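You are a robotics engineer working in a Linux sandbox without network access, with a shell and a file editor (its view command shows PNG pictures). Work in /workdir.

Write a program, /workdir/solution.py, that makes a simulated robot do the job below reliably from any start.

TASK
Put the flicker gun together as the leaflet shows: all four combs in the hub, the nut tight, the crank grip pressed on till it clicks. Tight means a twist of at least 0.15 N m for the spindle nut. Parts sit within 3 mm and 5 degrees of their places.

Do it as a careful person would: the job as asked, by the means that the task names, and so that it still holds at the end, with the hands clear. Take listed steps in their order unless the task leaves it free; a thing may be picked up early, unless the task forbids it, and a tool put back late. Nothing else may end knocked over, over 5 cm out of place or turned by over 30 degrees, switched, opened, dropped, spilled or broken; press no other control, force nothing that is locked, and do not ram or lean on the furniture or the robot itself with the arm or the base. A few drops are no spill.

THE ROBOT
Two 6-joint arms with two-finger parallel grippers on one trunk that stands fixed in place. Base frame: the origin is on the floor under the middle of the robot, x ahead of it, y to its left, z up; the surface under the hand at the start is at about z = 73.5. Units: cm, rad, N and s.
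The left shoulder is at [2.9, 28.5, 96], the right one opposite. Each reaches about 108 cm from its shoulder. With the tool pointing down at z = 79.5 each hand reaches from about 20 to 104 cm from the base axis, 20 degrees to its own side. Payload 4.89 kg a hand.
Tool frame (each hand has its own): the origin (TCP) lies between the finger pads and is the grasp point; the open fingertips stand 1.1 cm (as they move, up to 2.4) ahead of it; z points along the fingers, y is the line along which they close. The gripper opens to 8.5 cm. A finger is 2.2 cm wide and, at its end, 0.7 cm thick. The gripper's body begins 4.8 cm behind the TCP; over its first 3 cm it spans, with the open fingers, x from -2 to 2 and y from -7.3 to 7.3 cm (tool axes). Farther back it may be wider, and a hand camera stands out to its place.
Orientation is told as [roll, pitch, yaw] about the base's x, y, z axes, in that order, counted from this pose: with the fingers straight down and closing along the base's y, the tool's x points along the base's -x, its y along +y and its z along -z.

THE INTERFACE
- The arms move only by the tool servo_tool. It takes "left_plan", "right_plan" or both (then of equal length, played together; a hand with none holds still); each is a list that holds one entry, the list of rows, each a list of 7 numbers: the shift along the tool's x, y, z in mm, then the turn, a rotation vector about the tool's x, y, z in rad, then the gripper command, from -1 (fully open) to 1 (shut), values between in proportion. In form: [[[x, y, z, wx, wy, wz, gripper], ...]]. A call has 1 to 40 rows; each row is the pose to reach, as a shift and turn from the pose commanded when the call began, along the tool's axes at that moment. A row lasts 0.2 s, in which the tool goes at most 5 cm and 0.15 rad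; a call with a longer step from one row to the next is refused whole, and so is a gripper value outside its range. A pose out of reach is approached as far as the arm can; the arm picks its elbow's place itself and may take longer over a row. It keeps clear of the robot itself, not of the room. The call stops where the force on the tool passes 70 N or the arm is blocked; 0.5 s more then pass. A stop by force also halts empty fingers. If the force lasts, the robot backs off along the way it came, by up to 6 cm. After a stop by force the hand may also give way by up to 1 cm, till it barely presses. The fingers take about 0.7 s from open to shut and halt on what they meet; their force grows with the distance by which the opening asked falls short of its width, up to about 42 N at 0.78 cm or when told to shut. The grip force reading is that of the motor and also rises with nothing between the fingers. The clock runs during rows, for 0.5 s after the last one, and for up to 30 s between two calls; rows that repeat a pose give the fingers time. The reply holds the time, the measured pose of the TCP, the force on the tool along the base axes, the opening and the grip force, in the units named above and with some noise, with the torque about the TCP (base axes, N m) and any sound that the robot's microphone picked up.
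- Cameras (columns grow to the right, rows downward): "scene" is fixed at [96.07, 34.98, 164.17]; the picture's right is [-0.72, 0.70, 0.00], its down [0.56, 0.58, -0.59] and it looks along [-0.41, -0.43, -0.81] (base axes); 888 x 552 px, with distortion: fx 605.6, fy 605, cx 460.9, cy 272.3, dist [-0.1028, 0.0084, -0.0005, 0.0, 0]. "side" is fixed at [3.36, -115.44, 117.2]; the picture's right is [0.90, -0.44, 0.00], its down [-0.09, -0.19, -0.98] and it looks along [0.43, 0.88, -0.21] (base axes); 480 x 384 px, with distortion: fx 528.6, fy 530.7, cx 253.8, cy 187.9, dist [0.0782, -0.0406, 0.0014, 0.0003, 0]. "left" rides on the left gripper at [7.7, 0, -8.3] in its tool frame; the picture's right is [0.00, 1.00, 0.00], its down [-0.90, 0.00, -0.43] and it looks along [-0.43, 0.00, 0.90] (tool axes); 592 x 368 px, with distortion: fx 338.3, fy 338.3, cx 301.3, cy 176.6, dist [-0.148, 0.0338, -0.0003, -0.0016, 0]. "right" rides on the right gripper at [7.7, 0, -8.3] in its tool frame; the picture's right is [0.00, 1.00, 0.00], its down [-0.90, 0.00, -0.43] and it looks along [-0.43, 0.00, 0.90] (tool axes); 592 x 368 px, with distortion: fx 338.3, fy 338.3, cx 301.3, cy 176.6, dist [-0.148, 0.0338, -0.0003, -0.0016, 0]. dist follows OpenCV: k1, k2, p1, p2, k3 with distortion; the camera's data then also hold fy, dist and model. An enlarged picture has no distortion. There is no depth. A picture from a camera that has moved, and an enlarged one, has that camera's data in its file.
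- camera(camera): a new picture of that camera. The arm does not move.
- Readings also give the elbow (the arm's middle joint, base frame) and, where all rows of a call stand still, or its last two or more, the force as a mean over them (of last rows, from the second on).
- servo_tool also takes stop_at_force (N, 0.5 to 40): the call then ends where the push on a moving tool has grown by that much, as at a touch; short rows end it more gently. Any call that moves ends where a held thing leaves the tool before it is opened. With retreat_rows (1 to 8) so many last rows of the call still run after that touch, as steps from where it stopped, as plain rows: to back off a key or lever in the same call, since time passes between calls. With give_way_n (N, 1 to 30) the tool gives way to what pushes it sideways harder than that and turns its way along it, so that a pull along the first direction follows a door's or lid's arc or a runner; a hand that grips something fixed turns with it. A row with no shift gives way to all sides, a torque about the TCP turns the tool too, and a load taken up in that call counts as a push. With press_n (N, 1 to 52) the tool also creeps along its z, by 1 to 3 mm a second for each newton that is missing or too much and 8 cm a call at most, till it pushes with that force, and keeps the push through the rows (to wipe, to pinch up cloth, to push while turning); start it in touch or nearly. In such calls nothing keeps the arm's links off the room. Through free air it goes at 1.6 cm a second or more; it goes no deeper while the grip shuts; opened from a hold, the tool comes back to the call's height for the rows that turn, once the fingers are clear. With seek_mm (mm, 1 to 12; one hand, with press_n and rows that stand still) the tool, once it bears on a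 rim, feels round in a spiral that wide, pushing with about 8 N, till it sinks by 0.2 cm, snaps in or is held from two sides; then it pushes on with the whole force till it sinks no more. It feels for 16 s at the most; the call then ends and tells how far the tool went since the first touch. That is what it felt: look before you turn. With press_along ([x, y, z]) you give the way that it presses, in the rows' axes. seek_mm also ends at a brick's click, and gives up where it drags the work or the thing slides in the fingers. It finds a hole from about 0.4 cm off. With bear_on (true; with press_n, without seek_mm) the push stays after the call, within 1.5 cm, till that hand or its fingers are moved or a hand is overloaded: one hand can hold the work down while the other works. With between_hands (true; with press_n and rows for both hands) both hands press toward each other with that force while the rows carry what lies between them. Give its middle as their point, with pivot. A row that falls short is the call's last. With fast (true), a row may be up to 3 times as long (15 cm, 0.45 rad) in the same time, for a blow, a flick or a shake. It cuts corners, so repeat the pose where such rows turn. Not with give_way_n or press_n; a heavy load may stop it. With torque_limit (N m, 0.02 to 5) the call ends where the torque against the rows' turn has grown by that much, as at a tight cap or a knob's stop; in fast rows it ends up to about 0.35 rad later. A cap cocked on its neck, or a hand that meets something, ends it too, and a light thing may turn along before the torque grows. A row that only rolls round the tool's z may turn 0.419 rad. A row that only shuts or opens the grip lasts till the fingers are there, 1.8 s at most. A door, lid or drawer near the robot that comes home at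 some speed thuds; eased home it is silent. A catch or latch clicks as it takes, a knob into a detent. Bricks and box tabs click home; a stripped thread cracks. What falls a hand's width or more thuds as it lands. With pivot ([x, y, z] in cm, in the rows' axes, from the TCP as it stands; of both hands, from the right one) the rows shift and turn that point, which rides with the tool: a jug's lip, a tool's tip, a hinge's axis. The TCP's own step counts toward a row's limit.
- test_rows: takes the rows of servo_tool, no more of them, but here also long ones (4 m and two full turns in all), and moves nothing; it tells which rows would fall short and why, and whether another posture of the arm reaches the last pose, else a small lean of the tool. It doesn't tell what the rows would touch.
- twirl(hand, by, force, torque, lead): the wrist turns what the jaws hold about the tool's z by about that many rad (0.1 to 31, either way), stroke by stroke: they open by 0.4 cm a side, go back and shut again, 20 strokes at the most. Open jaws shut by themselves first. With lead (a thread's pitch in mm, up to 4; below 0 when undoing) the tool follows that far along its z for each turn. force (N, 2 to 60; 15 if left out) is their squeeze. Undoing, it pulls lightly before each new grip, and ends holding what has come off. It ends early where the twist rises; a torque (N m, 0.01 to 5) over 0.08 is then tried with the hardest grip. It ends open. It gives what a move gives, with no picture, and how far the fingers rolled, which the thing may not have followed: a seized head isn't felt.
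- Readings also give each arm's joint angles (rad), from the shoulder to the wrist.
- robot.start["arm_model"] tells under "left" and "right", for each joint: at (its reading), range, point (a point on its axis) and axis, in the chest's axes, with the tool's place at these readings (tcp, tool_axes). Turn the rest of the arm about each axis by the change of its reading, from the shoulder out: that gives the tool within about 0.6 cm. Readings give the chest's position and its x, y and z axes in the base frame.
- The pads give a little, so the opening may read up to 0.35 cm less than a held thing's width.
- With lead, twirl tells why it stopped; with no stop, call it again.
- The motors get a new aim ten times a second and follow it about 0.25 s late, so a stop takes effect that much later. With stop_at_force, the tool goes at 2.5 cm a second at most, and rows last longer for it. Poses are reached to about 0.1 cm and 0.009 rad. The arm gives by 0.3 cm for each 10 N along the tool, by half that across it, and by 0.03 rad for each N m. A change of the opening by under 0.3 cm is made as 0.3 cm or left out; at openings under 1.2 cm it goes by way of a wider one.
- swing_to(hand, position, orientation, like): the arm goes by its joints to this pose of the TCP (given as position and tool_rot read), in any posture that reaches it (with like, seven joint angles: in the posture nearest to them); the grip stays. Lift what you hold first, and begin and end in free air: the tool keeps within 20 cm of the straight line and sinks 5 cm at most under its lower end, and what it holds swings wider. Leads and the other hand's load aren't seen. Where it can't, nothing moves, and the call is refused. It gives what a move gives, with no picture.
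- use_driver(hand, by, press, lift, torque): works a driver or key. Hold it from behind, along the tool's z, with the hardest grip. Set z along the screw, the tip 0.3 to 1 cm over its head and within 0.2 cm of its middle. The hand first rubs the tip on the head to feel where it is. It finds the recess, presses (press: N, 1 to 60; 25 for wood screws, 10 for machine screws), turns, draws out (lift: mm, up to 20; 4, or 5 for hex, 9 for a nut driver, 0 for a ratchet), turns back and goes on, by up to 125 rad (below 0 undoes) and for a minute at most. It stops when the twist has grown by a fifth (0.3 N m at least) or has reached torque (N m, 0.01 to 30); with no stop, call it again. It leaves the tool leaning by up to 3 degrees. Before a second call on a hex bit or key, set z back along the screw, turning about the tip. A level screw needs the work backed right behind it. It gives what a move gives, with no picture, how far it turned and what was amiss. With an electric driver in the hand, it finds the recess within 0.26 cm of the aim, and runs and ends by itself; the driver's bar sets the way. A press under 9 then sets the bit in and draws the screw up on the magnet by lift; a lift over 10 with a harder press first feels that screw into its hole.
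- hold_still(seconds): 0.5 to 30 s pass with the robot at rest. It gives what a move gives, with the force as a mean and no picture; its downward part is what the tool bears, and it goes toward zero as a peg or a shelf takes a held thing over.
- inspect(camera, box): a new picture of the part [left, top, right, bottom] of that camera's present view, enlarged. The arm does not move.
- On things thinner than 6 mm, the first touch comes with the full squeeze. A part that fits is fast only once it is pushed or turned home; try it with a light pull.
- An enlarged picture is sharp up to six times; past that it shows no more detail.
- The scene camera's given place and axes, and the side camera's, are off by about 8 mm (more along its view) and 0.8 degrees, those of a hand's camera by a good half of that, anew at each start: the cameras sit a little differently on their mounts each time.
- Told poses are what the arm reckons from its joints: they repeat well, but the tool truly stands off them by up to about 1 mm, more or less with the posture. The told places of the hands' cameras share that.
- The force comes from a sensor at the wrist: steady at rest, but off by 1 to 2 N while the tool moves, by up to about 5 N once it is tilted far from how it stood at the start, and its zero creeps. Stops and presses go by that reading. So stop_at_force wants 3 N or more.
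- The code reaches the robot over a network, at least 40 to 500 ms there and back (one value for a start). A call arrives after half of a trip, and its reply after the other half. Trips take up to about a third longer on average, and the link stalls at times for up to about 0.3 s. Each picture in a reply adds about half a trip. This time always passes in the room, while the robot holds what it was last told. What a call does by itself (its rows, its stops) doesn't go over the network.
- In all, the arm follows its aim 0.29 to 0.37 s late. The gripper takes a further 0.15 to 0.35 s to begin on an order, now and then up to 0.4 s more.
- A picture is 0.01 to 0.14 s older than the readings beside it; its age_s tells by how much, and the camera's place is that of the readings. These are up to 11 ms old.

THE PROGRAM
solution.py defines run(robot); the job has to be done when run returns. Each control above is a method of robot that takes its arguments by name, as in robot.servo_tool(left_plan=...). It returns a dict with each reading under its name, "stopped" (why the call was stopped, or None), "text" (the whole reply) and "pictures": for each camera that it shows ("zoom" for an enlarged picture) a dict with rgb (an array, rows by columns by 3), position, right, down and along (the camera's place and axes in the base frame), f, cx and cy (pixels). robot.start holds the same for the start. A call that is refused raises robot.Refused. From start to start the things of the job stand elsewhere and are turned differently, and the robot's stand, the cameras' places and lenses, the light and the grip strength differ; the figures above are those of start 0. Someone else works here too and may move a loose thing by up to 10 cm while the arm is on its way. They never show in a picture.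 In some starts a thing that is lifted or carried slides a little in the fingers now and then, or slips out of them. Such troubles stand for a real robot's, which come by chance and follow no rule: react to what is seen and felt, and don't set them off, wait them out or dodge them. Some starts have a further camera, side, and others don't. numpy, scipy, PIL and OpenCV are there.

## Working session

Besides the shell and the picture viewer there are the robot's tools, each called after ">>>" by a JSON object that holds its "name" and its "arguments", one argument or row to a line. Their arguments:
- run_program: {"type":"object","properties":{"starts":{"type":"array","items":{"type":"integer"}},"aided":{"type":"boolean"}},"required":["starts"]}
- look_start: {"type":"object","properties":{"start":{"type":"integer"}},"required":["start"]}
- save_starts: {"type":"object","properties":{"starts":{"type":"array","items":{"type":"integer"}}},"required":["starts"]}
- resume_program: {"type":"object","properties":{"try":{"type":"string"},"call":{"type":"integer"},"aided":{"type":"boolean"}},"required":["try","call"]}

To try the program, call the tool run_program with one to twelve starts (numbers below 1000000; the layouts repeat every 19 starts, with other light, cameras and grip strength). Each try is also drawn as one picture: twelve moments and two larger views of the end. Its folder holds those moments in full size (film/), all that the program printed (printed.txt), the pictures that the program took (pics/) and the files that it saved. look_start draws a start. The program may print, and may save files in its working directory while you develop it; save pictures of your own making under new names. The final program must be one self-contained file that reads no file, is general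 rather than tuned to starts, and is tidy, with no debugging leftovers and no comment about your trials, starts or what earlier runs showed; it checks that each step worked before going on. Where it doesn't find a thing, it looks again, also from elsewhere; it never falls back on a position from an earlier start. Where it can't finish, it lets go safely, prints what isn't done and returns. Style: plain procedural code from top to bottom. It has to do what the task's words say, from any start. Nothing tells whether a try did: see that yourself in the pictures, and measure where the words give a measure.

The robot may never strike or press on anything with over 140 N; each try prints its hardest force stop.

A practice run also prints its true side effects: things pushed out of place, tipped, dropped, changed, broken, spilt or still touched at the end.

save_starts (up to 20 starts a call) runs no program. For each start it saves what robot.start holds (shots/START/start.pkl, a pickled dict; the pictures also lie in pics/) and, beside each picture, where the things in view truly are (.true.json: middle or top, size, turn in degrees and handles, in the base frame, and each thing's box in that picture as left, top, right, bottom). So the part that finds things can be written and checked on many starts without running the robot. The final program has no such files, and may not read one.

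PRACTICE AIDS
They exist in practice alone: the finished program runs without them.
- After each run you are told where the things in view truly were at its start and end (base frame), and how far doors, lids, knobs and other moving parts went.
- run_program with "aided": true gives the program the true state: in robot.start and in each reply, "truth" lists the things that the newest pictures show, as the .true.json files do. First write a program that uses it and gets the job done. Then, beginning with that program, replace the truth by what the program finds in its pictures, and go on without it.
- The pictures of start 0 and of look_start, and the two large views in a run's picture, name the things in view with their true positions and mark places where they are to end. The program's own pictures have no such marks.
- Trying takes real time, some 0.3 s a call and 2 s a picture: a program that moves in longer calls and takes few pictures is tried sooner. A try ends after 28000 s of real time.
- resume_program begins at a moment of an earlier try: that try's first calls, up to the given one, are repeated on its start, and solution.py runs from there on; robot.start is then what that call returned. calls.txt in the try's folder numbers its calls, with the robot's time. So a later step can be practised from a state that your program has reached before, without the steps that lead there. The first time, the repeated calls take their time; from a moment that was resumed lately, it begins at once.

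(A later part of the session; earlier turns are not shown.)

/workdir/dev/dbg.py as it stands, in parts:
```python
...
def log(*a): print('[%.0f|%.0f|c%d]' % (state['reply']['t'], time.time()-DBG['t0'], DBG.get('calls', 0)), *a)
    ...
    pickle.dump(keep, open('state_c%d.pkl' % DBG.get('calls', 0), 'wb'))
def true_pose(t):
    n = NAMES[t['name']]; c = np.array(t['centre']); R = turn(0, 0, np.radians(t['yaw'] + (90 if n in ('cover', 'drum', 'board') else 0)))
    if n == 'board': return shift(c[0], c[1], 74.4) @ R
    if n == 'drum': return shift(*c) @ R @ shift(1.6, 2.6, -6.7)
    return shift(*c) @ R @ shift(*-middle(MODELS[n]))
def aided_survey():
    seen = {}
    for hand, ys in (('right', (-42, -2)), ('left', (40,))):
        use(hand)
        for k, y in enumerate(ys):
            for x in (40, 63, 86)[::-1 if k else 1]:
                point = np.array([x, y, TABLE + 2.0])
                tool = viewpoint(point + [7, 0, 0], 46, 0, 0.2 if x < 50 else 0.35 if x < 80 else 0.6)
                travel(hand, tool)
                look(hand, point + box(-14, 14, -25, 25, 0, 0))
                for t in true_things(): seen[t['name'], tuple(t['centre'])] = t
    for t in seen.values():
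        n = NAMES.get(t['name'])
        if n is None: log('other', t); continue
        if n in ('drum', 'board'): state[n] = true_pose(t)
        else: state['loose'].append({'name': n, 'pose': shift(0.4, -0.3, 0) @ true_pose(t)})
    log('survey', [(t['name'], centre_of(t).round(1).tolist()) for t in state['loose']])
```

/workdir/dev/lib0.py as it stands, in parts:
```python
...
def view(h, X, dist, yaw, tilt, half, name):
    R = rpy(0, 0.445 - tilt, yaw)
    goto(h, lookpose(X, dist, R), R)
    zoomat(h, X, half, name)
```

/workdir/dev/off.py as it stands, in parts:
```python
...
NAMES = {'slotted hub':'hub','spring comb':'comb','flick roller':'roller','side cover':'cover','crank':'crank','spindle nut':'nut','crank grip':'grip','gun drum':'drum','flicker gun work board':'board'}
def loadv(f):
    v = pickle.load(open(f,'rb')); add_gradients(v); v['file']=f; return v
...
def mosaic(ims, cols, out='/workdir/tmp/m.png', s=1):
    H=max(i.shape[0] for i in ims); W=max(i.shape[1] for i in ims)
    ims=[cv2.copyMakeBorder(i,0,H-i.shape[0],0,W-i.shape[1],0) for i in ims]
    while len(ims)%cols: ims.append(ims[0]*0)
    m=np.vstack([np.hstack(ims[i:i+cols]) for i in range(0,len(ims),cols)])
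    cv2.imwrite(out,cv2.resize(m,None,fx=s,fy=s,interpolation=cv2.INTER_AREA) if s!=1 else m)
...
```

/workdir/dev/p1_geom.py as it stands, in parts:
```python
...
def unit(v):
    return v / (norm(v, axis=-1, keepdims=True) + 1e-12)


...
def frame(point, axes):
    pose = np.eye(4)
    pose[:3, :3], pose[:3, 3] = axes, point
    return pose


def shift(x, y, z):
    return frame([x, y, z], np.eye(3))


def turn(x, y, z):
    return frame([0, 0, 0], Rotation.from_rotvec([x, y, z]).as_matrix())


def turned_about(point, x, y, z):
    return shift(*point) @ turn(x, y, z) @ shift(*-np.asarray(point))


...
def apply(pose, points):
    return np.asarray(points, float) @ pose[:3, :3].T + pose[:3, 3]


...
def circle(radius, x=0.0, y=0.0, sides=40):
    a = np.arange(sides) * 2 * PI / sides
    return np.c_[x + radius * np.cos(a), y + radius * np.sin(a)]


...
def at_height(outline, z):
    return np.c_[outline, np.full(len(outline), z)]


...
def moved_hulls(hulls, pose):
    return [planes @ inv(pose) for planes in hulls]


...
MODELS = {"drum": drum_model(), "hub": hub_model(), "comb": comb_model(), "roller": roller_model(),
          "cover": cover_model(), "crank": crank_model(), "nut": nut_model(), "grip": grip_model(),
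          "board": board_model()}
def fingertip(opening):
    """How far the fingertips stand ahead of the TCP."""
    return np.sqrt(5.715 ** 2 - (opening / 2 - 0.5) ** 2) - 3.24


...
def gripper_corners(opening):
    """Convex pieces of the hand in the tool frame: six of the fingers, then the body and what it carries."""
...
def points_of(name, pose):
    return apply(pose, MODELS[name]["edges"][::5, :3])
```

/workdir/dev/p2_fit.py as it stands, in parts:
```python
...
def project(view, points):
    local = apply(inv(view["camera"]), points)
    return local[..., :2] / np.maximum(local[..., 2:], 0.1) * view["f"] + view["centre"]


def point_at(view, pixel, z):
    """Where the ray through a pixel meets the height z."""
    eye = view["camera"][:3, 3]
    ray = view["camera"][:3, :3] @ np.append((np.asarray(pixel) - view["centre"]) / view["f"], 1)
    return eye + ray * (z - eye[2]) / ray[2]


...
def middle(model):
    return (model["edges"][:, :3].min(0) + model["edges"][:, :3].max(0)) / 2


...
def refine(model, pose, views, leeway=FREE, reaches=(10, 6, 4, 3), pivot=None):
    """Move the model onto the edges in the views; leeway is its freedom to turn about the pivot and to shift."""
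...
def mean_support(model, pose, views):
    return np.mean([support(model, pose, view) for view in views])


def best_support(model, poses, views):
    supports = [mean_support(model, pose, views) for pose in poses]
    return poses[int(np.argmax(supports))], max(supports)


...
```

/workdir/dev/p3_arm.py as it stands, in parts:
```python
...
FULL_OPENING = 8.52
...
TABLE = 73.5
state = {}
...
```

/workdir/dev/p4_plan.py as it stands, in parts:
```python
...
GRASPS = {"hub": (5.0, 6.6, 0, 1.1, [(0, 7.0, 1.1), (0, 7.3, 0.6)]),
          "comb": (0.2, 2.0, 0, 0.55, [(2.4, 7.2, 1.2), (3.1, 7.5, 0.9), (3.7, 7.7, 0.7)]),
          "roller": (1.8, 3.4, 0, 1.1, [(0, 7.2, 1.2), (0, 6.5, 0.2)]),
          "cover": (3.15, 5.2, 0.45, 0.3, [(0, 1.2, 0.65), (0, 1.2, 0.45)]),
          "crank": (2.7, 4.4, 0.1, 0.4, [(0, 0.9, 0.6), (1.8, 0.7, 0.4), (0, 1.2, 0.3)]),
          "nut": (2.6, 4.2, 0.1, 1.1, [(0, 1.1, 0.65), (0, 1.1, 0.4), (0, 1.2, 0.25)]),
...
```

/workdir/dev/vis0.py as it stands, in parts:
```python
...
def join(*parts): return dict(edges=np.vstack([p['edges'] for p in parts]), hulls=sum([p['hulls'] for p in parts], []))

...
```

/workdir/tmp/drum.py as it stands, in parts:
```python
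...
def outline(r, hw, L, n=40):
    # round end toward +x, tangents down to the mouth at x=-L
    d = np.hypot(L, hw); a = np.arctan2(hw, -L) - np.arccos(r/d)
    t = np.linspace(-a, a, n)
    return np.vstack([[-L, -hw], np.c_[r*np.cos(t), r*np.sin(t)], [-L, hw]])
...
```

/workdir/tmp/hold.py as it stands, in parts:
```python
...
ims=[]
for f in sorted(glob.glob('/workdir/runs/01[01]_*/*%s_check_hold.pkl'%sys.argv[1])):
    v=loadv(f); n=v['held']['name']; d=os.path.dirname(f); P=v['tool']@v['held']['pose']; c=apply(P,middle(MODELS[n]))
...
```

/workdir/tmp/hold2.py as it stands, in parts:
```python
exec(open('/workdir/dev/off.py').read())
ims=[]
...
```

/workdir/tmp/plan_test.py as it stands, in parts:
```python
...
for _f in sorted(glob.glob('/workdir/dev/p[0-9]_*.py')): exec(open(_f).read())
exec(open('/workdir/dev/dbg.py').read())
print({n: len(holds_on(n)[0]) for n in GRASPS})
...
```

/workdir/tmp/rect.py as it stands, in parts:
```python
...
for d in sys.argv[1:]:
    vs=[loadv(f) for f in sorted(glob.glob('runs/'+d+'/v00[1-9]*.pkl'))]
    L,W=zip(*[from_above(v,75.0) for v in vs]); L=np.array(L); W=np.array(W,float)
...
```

```bash
cd /workdir; cat > tmp/holdf.py <<'E'
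def seen_in_hand(name, in_hand, views):
    model = MODELS[name]
    axis = in_hand[:3, 2]
    across = unit(np.cross([0, 1, 0], axis))
    pinch = frame([0, 0, fingertip(GRASPS[name][0]) - 1], np.c_[across, np.cross(axis, across), axis])
    views = [{**view, "camera": inv(view["tool"] @ pinch) @ view["camera"],
              "blockers": moved_hulls(view["blockers"], inv(view["tool"] @ pinch))} for view in views]
    pose, spin = inv(pinch) @ in_hand, 0.1 if name in ("hub", "cover", "crank") else 0.002
    guesses = [shift(0, y, 0) @ pose @ turn(0, 0, angle) for y in (-0.1, 0, 0.1) for angle in spin * np.linspace(-2.4, 2.4, 13 if spin > 0.01 else 1)]
    pose = best_support(model, [refine(model, guess, views, np.array([0.002, 0.002, spin, 0.005, 0.03, 0.005]), (5, 3)) for guess in guesses], views)[0]
    if name == "comb":
        x, _, z = model["edges"][:, :3].T
        model = {**model, "edges": model["edges"][(x < 0.45) & ((z < float(os.environ.get('ZF',1.5))) | (z > 8.2))]}
    kept = mean_support(model, pose, views)
    leeway = np.array([0.005, 0.05, spin, float(os.environ.get('LX',0.007)), 0.02, 0.2])
    slides = [(slide, angle) for slide in np.arange(-0.2, 2.5, 0.2) for angle in np.linspace(-0.21, 0.21, 15)]
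    poses = [refine(model, shift(0, 0, -slide) @ turn(0, angle, 0) @ pose, views, leeway, (5, 3), np.zeros(3)) for slide, angle in slides]
    scores = [mean_support(model, p, views) - 0.03 * abs(slide) - 4 * angle**2 for p, (slide, angle) in zip(poses, slides)]
    slid = refine(model, poses[np.argmax(scores)], views, leeway, (3, 3), np.zeros(3))
    return pinch @ slid, kept, mean_support(model, slid, views)
E
python3 tmp/hold.py comb | cut -c1-125 | awk '{print}' | grep -v "t0 | est -*0.0" ; for n in hub roller cover crank nut grip; do echo $n; python3 tmp/hold.py $n; done
```

```text
010 4  v035 true -0.12  0.06 -0.13 t1 | est -0.02  0.05 -0.11 rot  -0.1  -0.3   0.4 tilt 0.5 q 0.53 0.83 cpu 0.7
010 4  v055 true -0.06  0.08 -0.05 t2 | est -0.10  0.04 -0.13 rot   0.1  -0.7   0.3 tilt 2.6 q 0.45 0.77 cpu 0.7
011 0  v042 true -0.11 -0.01  0.37 t4 | est -0.22 -0.10  0.70 rot  -0.0  -4.1   0.3 tilt 4.1 q 0.18 0.77 cpu 0.8
011 0  v049 true -0.13  0.04  0.39 t5 | est -0.26 -0.08  0.60 rot  -0.1  -5.1   0.2 tilt 5.0 q 0.18 0.70 cpu 0.7
011 11 v049 true -0.12  0.01 -0.01 t1 | est -0.04  0.14 -0.18 rot  -0.1  -0.3   0.3 tilt 0.6 q 0.49 0.74 cpu 0.7
011 13 v028 true -0.11 -0.03  0.38 t4 | est -0.21 -0.04  0.63 rot   0.0  -4.2   0.3 tilt 4.4 q 0.14 0.68 cpu 0.7
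011 13 v049 true  0.08 -0.02  0.03 t0 | est  0.00 -0.06  0.09 rot   0.1  -0.1   0.2 tilt 0.3 q 0.61 0.74 cpu 0.7
011 17 v028 true -0.34  0.13  1.85 t1 | est -0.06  0.08  1.23 rot  -0.1  -1.4   0.3 tilt 1.3 q 0.09 0.57 cpu 0.7
011 22 v042 true -0.07  0.04 -0.00 t1 | est -0.07  0.09 -0.04 rot  -0.0  -1.4   0.3 tilt 1.4 q 0.30 0.64 cpu 0.7
011 26 v035 true  0.01  0.11  0.04 t2 | est -0.09 -0.00  0.33 rot   0.1  -1.9   0.3 tilt 2.2 q 0.29 0.77 cpu 0.6
011 29 v035 true  0.05  0.01 -0.08 t1 | est -0.04  0.09 -0.06 rot  -0.2  -0.8   0.3 tilt 0.7 q 0.57 0.70 cpu 0.6
011 31 v035 true -0.03 -0.01  0.15 t3 | est -0.15 -0.02  0.48 rot   0.1  -3.1   0.3 tilt 3.1 q 0.20 0.78 cpu 0.6
011 33 v035 true -0.06  0.01  0.47 t3 | est -0.13 -0.00  0.28 rot   0.1  -2.5   0.3 tilt 2.5 q 0.19 0.71 cpu 0.6
011 9  v028 true -0.16 -0.03  0.27 t4 | est -0.18  0.01  0.41 rot  -0.1  -3.6   0.3 tilt 4.0 q 0.21 0.71 cpu 0.6
011 9  v035 true -0.05  0.04  0.19 t2 | est -0.12  0.01  0.32 rot   0.1  -2.4   0.3 tilt 2.2 q 0.23 0.79 cpu 0.7
011 9  v049 true -0.10 -0.06 -0.06 t2 | est -0.13  0.02  0.06 rot  -0.2  -2.2   0.3 tilt 2.5 q 0.35 0.72 cpu 0.7
hub
010 4  v021 true  0.06  0.02  0.06 t0 | est  0.03  0.01  0.05 rot   0.0   0.3  -0.0 tilt 0.4 q 0.61 0.77 cpu 1.3
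011 0  v021 true -0.14 -0.01 -0.00 t0 | est -0.05 -0.06 -0.04 rot   0.1  -0.4   0.3 tilt 0.4 q 0.69 0.84 cpu 1.2
011 11 v021 true  0.05 -0.04  0.01 t0 | est -0.01  0.06 -0.00 rot   0.1  -0.3  -0.7 tilt 0.4 q 0.83 0.84 cpu 1.2
011 13 v021 true  0.05  0.04  0.09 t4 | est -0.10 -0.04  0.18 rot   0.0  -4.0  -0.6 tilt 4.0 q 0.50 0.81 cpu 1.1
011 17 v021 true  0.01  0.09 -0.10 t0 | est -0.01  0.02  0.01 rot   0.0  -0.1  -0.1 tilt 0.3 q 0.79 0.79 cpu 1.0
011 21 v021 true -0.07 -0.07 -0.09 t0 | est -0.02  0.03 -0.01 rot  -0.1  -0.2  -0.2 tilt 0.5 q 0.80 0.83 cpu 1.1
011 22 v021 true  0.04  0.02  0.02 t0 | est -0.01  0.07  0.01 rot  -0.1  -0.3  -0.5 tilt 0.1 q 0.74 0.76 cpu 1.1
011 26 v021 true  0.14 -0.02 -0.11 t0 | est  0.04 -0.01 -0.04 rot  -0.0   0.5   0.0 tilt 0.2 q 0.61 0.65 cpu 1.1
011 29 v021 true  0.08 -0.05 -0.09 t0 | est -0.02  0.05  0.03 rot  -0.2  -0.4  -0.4 tilt 0.4 q 0.73 0.77 cpu 1.1
011 31 v021 true -0.05 -0.06 -0.10 t0 | est -0.00 -0.02 -0.01 rot  -0.0  -0.1   0.1 tilt 0.2 q 0.86 0.86 cpu 1.2
011 33 v021 true  0.04 -0.07  0.04 t180 | est  0.01  0.01  0.02 rot  -0.2  -0.2  -0.2 tilt 0.6 q 0.78 0.81 cpu 1.0
011 5  v021 true -0.03 -0.08 -0.03 t0 | est -0.04  0.01 -0.01 rot   0.1  -0.3  -0.4 tilt 0.2 q 0.75 0.81 cpu 1.2
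011 9  v021 true -0.09  0.03  0.13 t178 | est -0.04  0.05  0.16 rot  -0.7  -2.4  -0.9 tilt 2.4 q 0.54 0.83 cpu 1.1
roller
010 4  v062 true -0.00  0.03  0.01 t0 | est  0.02 -0.02  0.04 rot   0.2   0.3   0.3 tilt 0.2 q 0.59 0.70 cpu 0.6
011 0  v056 true -0.00 -0.02 -0.27 t0 | est -0.01 -0.06 -0.32 rot  -0.0  -0.2   0.3 tilt 0.2 q 0.26 0.63 cpu 0.6
011 11 v056 true -0.02 -0.02  0.03 t1 | est  0.01  0.02 -0.07 rot   0.2   0.2   0.3 tilt 0.4 q 0.42 0.58 cpu 0.6
011 13 v056 true  0.09 -0.02  0.08 t1 | est  0.01 -0.01  0.05 rot  -0.2   0.3   0.3 tilt 0.5 q 0.48 0.70 cpu 0.6
011 21 v056 true -0.00 -0.03 -0.14 t0 | est  0.00  0.00 -0.05 rot   0.3   0.0   0.3 tilt 0.2 q 0.56 0.77 cpu 0.6
011 5  v056 true -0.06 -0.09 -0.03 t1 | est -0.00 -0.02 -0.04 rot   0.4  -0.0   0.3 tilt 0.8 q 0.45 0.60 cpu 0.6
011 9  v056 true -0.03  0.01 -0.02 t0 | est  0.01  0.02  0.03 rot   0.4   0.1   0.3 tilt 0.4 q 0.50 0.63 cpu 0.6
cover
010 4  v071 true -0.09  0.16  0.10 t0 | est -0.16  0.09  0.05 rot  -0.0   0.3   7.6 tilt 0.5 q 0.73 0.82 cpu 1.0
011 0  v065 true -0.06 -0.05 -0.04 t1 | est -0.05 -0.03 -0.00 rot   0.1   0.1   0.1 tilt 0.5 q 0.86 0.86 cpu 1.0
011 11 v065 true  0.10  0.13  0.12 t1 | est  0.05  0.02  0.03 rot  -0.1  -0.0   0.2 tilt 0.4 q 0.80 0.83 cpu 1.0
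011 13 v065 true -0.07  0.01  0.13 t0 | est -0.05  0.01  0.01 rot   0.1  -0.1  -0.1 tilt 0.4 q 0.81 0.81 cpu 1.0
011 5  v065 true  0.06  0.02  0.07 t0 | est -0.05  0.02  0.02 rot   0.0   0.1  -0.1 tilt 0.0 q 0.76 0.78 cpu 1.1
011 9  v065 true  0.04 -0.03  0.06 t1 | est -0.05  0.04  0.06 rot   0.1   0.1   0.3 tilt 0.4 q 0.62 0.76 cpu 1.0
crank
011 0  v072 true -0.09 -0.06  0.08 t1 | est  0.00  0.01 -0.05 rot   0.0   0.3  -0.4 tilt 0.7 q 0.53 0.63 cpu 1.0
011 11 v072 true  0.14  0.03  0.16 t0 | est  0.00  0.01  0.11 rot   0.0  -0.3   0.3 tilt 0.2 q 0.41 0.57 cpu 1.0
011 13 v072 true  0.06  0.12  0.07 t0 | est  0.00  0.04  0.04 rot  -0.0  -0.3  -0.2 tilt 0.2 q 0.45 0.51 cpu 1.1
011 5  v072 true  0.16 -0.04  0.08 t1 | est  0.00  0.05  0.11 rot   0.0  -0.2  -0.3 tilt 0.2 q 0.35 0.53 cpu 1.1
011 9  v072 true -0.07  0.00  0.06 t0 | est -0.01  0.04 -0.05 rot  -0.0   0.9   0.7 tilt 0.9 q 0.41 0.47 cpu 1.1
nut
011 0  v079 true -0.08 -0.08  0.04 t3 | est  0.01 -0.02 -0.03 rot  -0.0   1.0   0.3 tilt 1.2 q 0.48 0.63 cpu 0.7
011 11 v079 true  0.16  0.01  0.14 t2 | est -0.00  0.05  0.14 rot   0.1  -0.3   0.3 tilt 0.5 q 0.27 0.44 cpu 0.7
011 13 v079 true  0.14  0.11  0.19 t2 | est  0.00  0.02  0.10 rot  -0.0   0.0   0.3 tilt 0.4 q 0.26 0.48 cpu 0.7
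011 5  v079 true -0.03 -0.13  0.07 t2 | est  0.01  0.04  0.01 rot  -0.0   1.0   0.3 tilt 1.4 q 0.49 0.56 cpu 0.7
011 9  v079 true -0.13 -0.06  0.18 t3 | est -0.04  0.06  0.01 rot  -0.0  -3.5   0.3 tilt 3.6 q 0.36 0.61 cpu 0.7
grip
011 0  v088 true -0.11  0.06 -0.02 t0 | est -0.01 -0.06 -0.01 rot  -0.3  -0.8   0.1 tilt 0.8 q 0.73 0.80 cpu 0.7
011 11 v088 true  0.02 -0.01  0.12 t1 | est  0.05  0.07  0.02 rot   0.3   0.5   0.1 tilt 0.5 q 0.53 0.89 cpu 0.6
011 13 v091 true  0.01  0.01  0.06 t1 | est  0.08 -0.01 -0.04 rot  -0.3  -0.0  -0.0 tilt 0.4 q 0.39 0.75 cpu 0.7
011 5  v088 true  0.01 -0.04 -0.01 t0 | est  0.02  0.00  0.02 rot   0.2  -0.0   0.1 tilt 0.2 q 0.72 0.82 cpu 0.6
011 9  v088 true  0.02  0.07 -0.01 t0 | est  0.02  0.02  0.03 rot   0.3  -0.3   0.1 tilt 0.4 q 0.56 0.86 cpu 0.7
```

```bash
cd /workdir; cat > tmp/sightf.py <<'E'
# What sets each thing off from the table and the board: weights of log red, green and blue, the widths
# between which it shows, and the height of its middle.
LOOKS = {"drum": ((-1, 0.4, 1), 6, 28, 4), "cover": ((-1, 0.4, 1), 8, 22, 1), "hub": ((-1, 2, -1), 2.5, 11, 4),
         "grip": ((1, -2, 1), 1.5, 7, 2), "roller": ((1.5, -0.5, -1), 0.9, 5, 3), "comb": ((-1, 0, 1), 0.6, 7, 3.5),
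         "crank": ((-1, 0, 1), 1.1, 5, 1.5), "nut": ((-0.5, 2, -1), 1.4, 4.5, 1.5)}


def silhouette(view, points):
    """A mask of the picture that is set inside the points' outline."""
    mask = np.zeros(view["rgb"].shape[:2], np.uint8)
    in_front = apply(inv(view["camera"]), points)[:, 2] > 1
    if in_front.any():
        cv2.fillConvexPoly(mask, cv2.convexHull(project(view, points[in_front]).astype(np.int32)), 1)
    return mask


def unexplored(view, known):
    """A mask of the table's top in the picture, less the fingers and the things that are known."""
    covered = [apply(view["tool"], piece) for piece in gripper_corners(FULL_OPENING)[:6]]
    for thing in known:
        points = points_of(thing["name"], thing["pose"])
        covered.append(np.vstack([points, at_height(points[:, :2], TABLE + 0.5)]))
    taken = cv2.dilate(np.max([silhouette(view, points) for points in covered], 0), np.ones((9, 9)))
    if "board" not in state:
        return taken == 0
    top = np.mgrid[-42:21:3, -72:73:3, -0.9:0].reshape(3, -1).T
    return silhouette(view, apply(state["board"], top)) > taken


def sightings(name, views, known):
    """Places where something of the thing's colour and size shows, the likeliest first."""
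    weights, narrowest, widest, height = LOOKS[name]
    found = []
    for view in views:
        tone = np.log(cv2.GaussianBlur(view["rgb"].astype(np.float32), (0, 0), 1.2) + 6) @ np.float32(weights)
        scale = view["f"] / (view["camera"][2, 3] - TABLE) * -view["camera"][2, 2]
        small, large = (cv2.morphologyEx(tone, cv2.MORPH_OPEN, np.ones((int(width * scale) | 1,) * 2))
                        for width in (narrowest, widest))
        response = cv2.GaussianBlur((small - large) * unexplored(view, known), (0, 0), 0.3 * narrowest * scale)
        for _ in range(5):
            peak = np.unravel_index(response.argmax(), response.shape)
            labels = cv2.connectedComponents(np.uint8(response > 0.5 * response[peak]))[1]
            blob = labels == labels[peak]
            found.append((response[peak], point_at(view, np.argwhere(blob).mean(0)[::-1], TABLE + height)))
            response[cv2.dilate(np.uint8(blob), np.ones((15, 15))) > 0] = 0
    places = []
    for strength, place in sorted(found, key=lambda entry: -entry[0]):
        if strength > 0.03 and all(norm(place - other[0]) > 3 for other in places):
            places.append((place, strength))
    return places
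E
cat > tmp/sight.py <<'E'
exec(open('/workdir/dev/off.py').read())
exec(open('/workdir/tmp/sightf.py').read())
src=open('/workdir/dev/dbg.py').read(); exec(src[src.index('def true_pose'):src.index('def aided_survey')])
for d in sorted(glob.glob('runs/01[01]_*')):
    vs=[loadv(f) for f in sorted(glob.glob(d+'/v00[1-9]*.pkl'))]
    seen={(t['name'],tuple(t['centre'])):t for v in vs for t in v['truth']}
    T=[(NAMES[t['name']],t) for t in seen.values() if t['name'] in NAMES]
    state.pop('board',None); known=[]; out=[]
    t0=time.process_time()
    for name in LOOKS:
        ts=[t for n,t in T if n==name]
        pl=sightings(name,vs,known)
        hit=[min(norm(p[:2]-t['centre'][:2]) for t in ts)<(8 if name=='drum' else 4.5) for p,s in pl]
        txt=''
        for t in ts:
            k=next((k for k,(p,s) in enumerate(pl) if norm(p[:2]-t['centre'][:2])<(8 if name=='drum' else 4.5)),None)
            txt+=' MISS' if k is None else ' #%d %.2f e%.1f'%(k,pl[k][1],norm(pl[k][0][:2]-t['centre'][:2]))
            P=true_pose(t)
            if 30<t['tilt']<150: P=P@turned_about(middle(MODELS[name]),0,np.radians(t['tilt']),0)
            known.append({'name':name,'pose':P})
        out.append('%s%s f%.2f'%(name,txt,max([s for (p,s),h in zip(pl,hit) if not h],default=0)))
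        if name=='drum': state['board']=true_pose([t for n,t in T if n=='board'][0])
    print(d[5:].ljust(11),' | '.join(out),'%.1fs'%(time.process_time()-t0))
E
python3 tmp/sight.py
```

```text
010_start13 drum #10 0.93 e2.4 f2.27 | cover #4 0.90 e1.5 f1.12 | hub #0 0.64 e0.7 f0.61 | grip #0 1.13 e0.1 f0.52 | roller #0 2.18 e1.8 f1.22 | comb #4 0.73 e1.9 #9 0.61 e3.5 #3 0.75 e2.2 #7 0.66 e1.4 f1.22 | crank #0 0.82 e0.8 f0.63 | nut #1 0.72 e0.4 f0.75 1.5s
010_start4  drum #1 2.00 e1.5 f2.26 | cover #7 0.73 e4.3 f2.17 | hub #1 0.91 e0.8 f1.14 | grip #0 0.98 e0.1 f0.62 | roller #0 2.30 e1.0 f1.91 | comb #4 1.09 e2.7 #10 0.70 e1.8 #7 0.98 e1.7 #9 0.79 e2.2 f1.98 | crank #8 0.38 e2.8 f1.71 | nut #0 1.17 e0.5 f0.57 1.5s
011_start0  drum #15 0.87 e7.1 f1.97 | cover #13 0.71 e2.5 f1.80 | hub #2 0.59 e1.0 f1.15 | grip #0 1.12 e0.3 f0.75 | roller #1 1.71 e0.5 f1.74 | comb #4 0.76 e2.1 #3 0.78 e2.4 #10 0.57 e1.6 #13 0.52 e1.6 f1.34 | crank #2 0.65 e3.8 f0.96 | nut #0 0.93 e0.9 f0.78 1.5s
011_start11 drum #14 0.79 e7.3 f1.66 | cover #1 0.86 e3.5 f1.16 | hub #0 0.49 e1.1 f0.16 | grip #0 0.83 e0.3 f0.22 | roller #0 1.79 e0.6 f0.93 | comb #2 0.76 e2.3 #1 0.80 e2.3 #0 0.90 e2.0 #7 0.52 e1.5 f0.62 | crank #4 0.40 e3.8 f0.48 | nut #0 0.78 e0.3 f0.56 1.4s
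011_start13 drum #9 1.01 e2.0 f2.27 | cover #4 0.87 e1.6 f1.13 | hub #0 0.64 e0.7 f0.50 | grip #0 1.13 e0.1 f0.50 | roller #0 2.17 e1.8 f1.22 | comb #5 0.70 e1.8 #11 0.60 e3.2 #3 0.76 e2.2 #7 0.66 e1.4 f1.23 | crank #0 0.80 e0.7 f0.55 | nut #1 0.72 e0.3 f0.75 1.5s
011_start17 drum #6 1.10 e7.3 f2.26 | cover #6 0.79 e3.2 f1.29 | hub #2 0.68 e0.4 f1.04 | grip #0 1.14 e0.7 f0.34 | roller #0 2.07 e2.2 f1.38 | comb #2 0.88 e3.0 #4 0.84 e2.3 #3 0.86 e1.7 #5 0.80 e3.1 f1.67 | crank #11 0.23 e0.8 f1.34 | nut #10 0.34 e0.9 f0.72 1.3s
011_start21 drum #9 1.14 e6.6 f2.09 | cover #4 1.10 e4.3 f1.94 | hub #1 0.66 e0.2 f0.92 | grip #0 1.07 e0.8 f0.65 | roller #0 2.15 e0.6 f1.47 | comb #5 0.72 e2.7 #6 0.70 e2.3 #2 0.96 e1.5 #3 0.87 e2.3 f1.43 | crank #3 0.54 e3.2 f1.25 | nut #0 0.78 e0.8 f0.58 1.4s
011_start22 drum #16 0.84 e7.4 f1.86 | cover #5 0.81 e3.7 f1.11 | hub #0 0.46 e0.2 f0.19 | grip #0 1.39 e0.3 f0.35 | roller #0 2.13 e1.5 f1.44 | comb #4 0.80 e2.1 #2 0.89 e2.4 #5 0.79 e1.5 #6 0.56 e1.6 f1.25 | crank #6 0.21 e0.2 f0.84 | nut #3 0.52 e0.4 f0.56 1.4s
011_start26 drum #21 0.70 e4.8 f1.72 | cover #0 1.37 e1.7 f1.26 | hub #0 0.56 e0.2 f0.20 | grip #1 0.94 e0.2 f1.21 | roller #0 2.17 e1.2 f1.40 | comb #6 0.94 e2.3 #4 0.98 e2.0 #2 1.14 e0.7 #3 1.12 e0.6 f1.84 | crank #2 0.59 e1.7 f1.62 | nut #0 0.67 e1.6 f0.62 1.4s
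011_start29 drum #16 0.83 e2.0 f1.90 | cover #4 1.08 e1.4 f1.87 | hub #1 0.41 e1.2 f1.18 | grip #0 1.08 e0.3 f0.31 | roller #1 1.51 e4.4 f1.54 | comb #5 0.78 e2.2 #2 0.98 e2.2 #10 0.55 e3.1 #1 1.05 e1.1 f1.53 | crank #2 0.69 e4.4 f1.36 | nut #1 0.47 e0.1 f0.68 1.2s
011_start31 drum #19 0.73 e7.3 f2.21 | cover #13 0.82 e1.1 f2.17 | hub #0 1.16 e0.3 f0.48 | grip #1 1.22 e0.3 f1.27 | roller #0 1.71 e0.4 f1.26 | comb #7 0.76 e1.8 #6 0.79 e2.1 #8 0.71 e1.3 #16 0.36 e0.7 f1.91 | crank #3 0.83 e4.4 f1.29 | nut #0 1.11 e0.5 f0.50 1.3s
011_start33 drum #17 0.83 e6.9 f2.17 | cover #4 1.19 e3.4 f1.87 | hub #0 1.06 e1.2 f0.54 | grip #1 1.15 e0.4 f1.39 | roller #0 1.53 e0.8 f1.45 | comb #15 0.54 e1.9 #18 0.48 e1.7 #12 0.55 e1.3 #17 0.51 e1.1 f1.92 | crank #3 0.67 e2.5 f1.59 | nut #1 1.00 e0.8 f1.17 1.2s
011_start5  drum #13 0.76 e3.3 f2.05 | cover #7 0.52 e2.7 f1.47 | hub #0 1.03 e1.4 f1.00 | grip #0 1.20 e0.8 f0.22 | roller #0 1.55 e2.3 f1.51 | comb #2 0.81 e2.2 #3 0.75 e3.4 #7 0.61 e2.9 #6 0.67 e2.1 f1.55 | crank #4 0.23 e0.9 f0.71 | nut #4 0.33 e1.3 f1.07 1.2s
011_start9  drum #0 1.50 e4.0 f1.46 | cover #5 0.70 e4.5 f1.29 | hub #0 0.86 e2.8 f0.52 | grip #0 0.84 e0.9 f0.38 | roller #0 1.97 e1.9 f1.61 | comb #0 1.15 e2.2 #2 1.03 e2.3 #1 1.10 e0.8 #4 0.91 e2.6 f1.00 | crank #1 0.62 e1.5 f0.63 | nut #1 1.15 e1.2 f1.43 1.2s
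```

```bash
cd /workdir; cat > tmp/sight2.py <<'E'
exec(open('/workdir/dev/off.py').read())
exec(open('/workdir/tmp/sightf.py').read())
src=open('/workdir/dev/dbg.py').read(); exec(src[src.index('def true_pose'):src.index('def aided_survey')])
d='runs/'+sys.argv[1]
vs=[loadv(f) for f in sorted(glob.glob(d+'/v00[1-9]*.pkl'))]
seen={(t['name'],tuple(t['centre'])):t for v in vs for t in v['truth']}
T=[(NAMES[t['name']],t) for t in seen.values() if t['name'] in NAMES]
known=[]; state['board']=true_pose([t for n,t in T if n=='board'][0])
for name in LOOKS:
    if name==sys.argv[2]: break
    for n,t in T:
        if n==name:
            P=true_pose(t)
            if 30<t['tilt']<150: P=P@turned_about(middle(MODELS[name]),0,np.radians(t['tilt']),0)
            known.append({'name':name,'pose':P})
ims=[]
for v in vs:
    im=(255*(v['rgb'][:,:,::-1]/255.)**0.6).astype(np.uint8).copy()
    cs,_=cv2.findContours(np.uint8(unexplored(v,known)),cv2.RETR_LIST,cv2.CHAIN_APPROX_NONE); cv2.drawContours(im,cs,-1,(255,0,0),1)
    for p,s in sightings(name,[v],known):
        if s>0.2:
            x,y=project(v,p).astype(int); cv2.circle(im,(x,y),6,(0,255,0),1); cv2.putText(im,'%.2f'%s,(x-10,y-8 if y>30 else y+20),0,0.5,(0,255,0),1)
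    ims.append(im)
mosaic(ims,3,s=0.85)
E
python3 tmp/sight2.py 011_start17 crank
```

```text
(no output)
```

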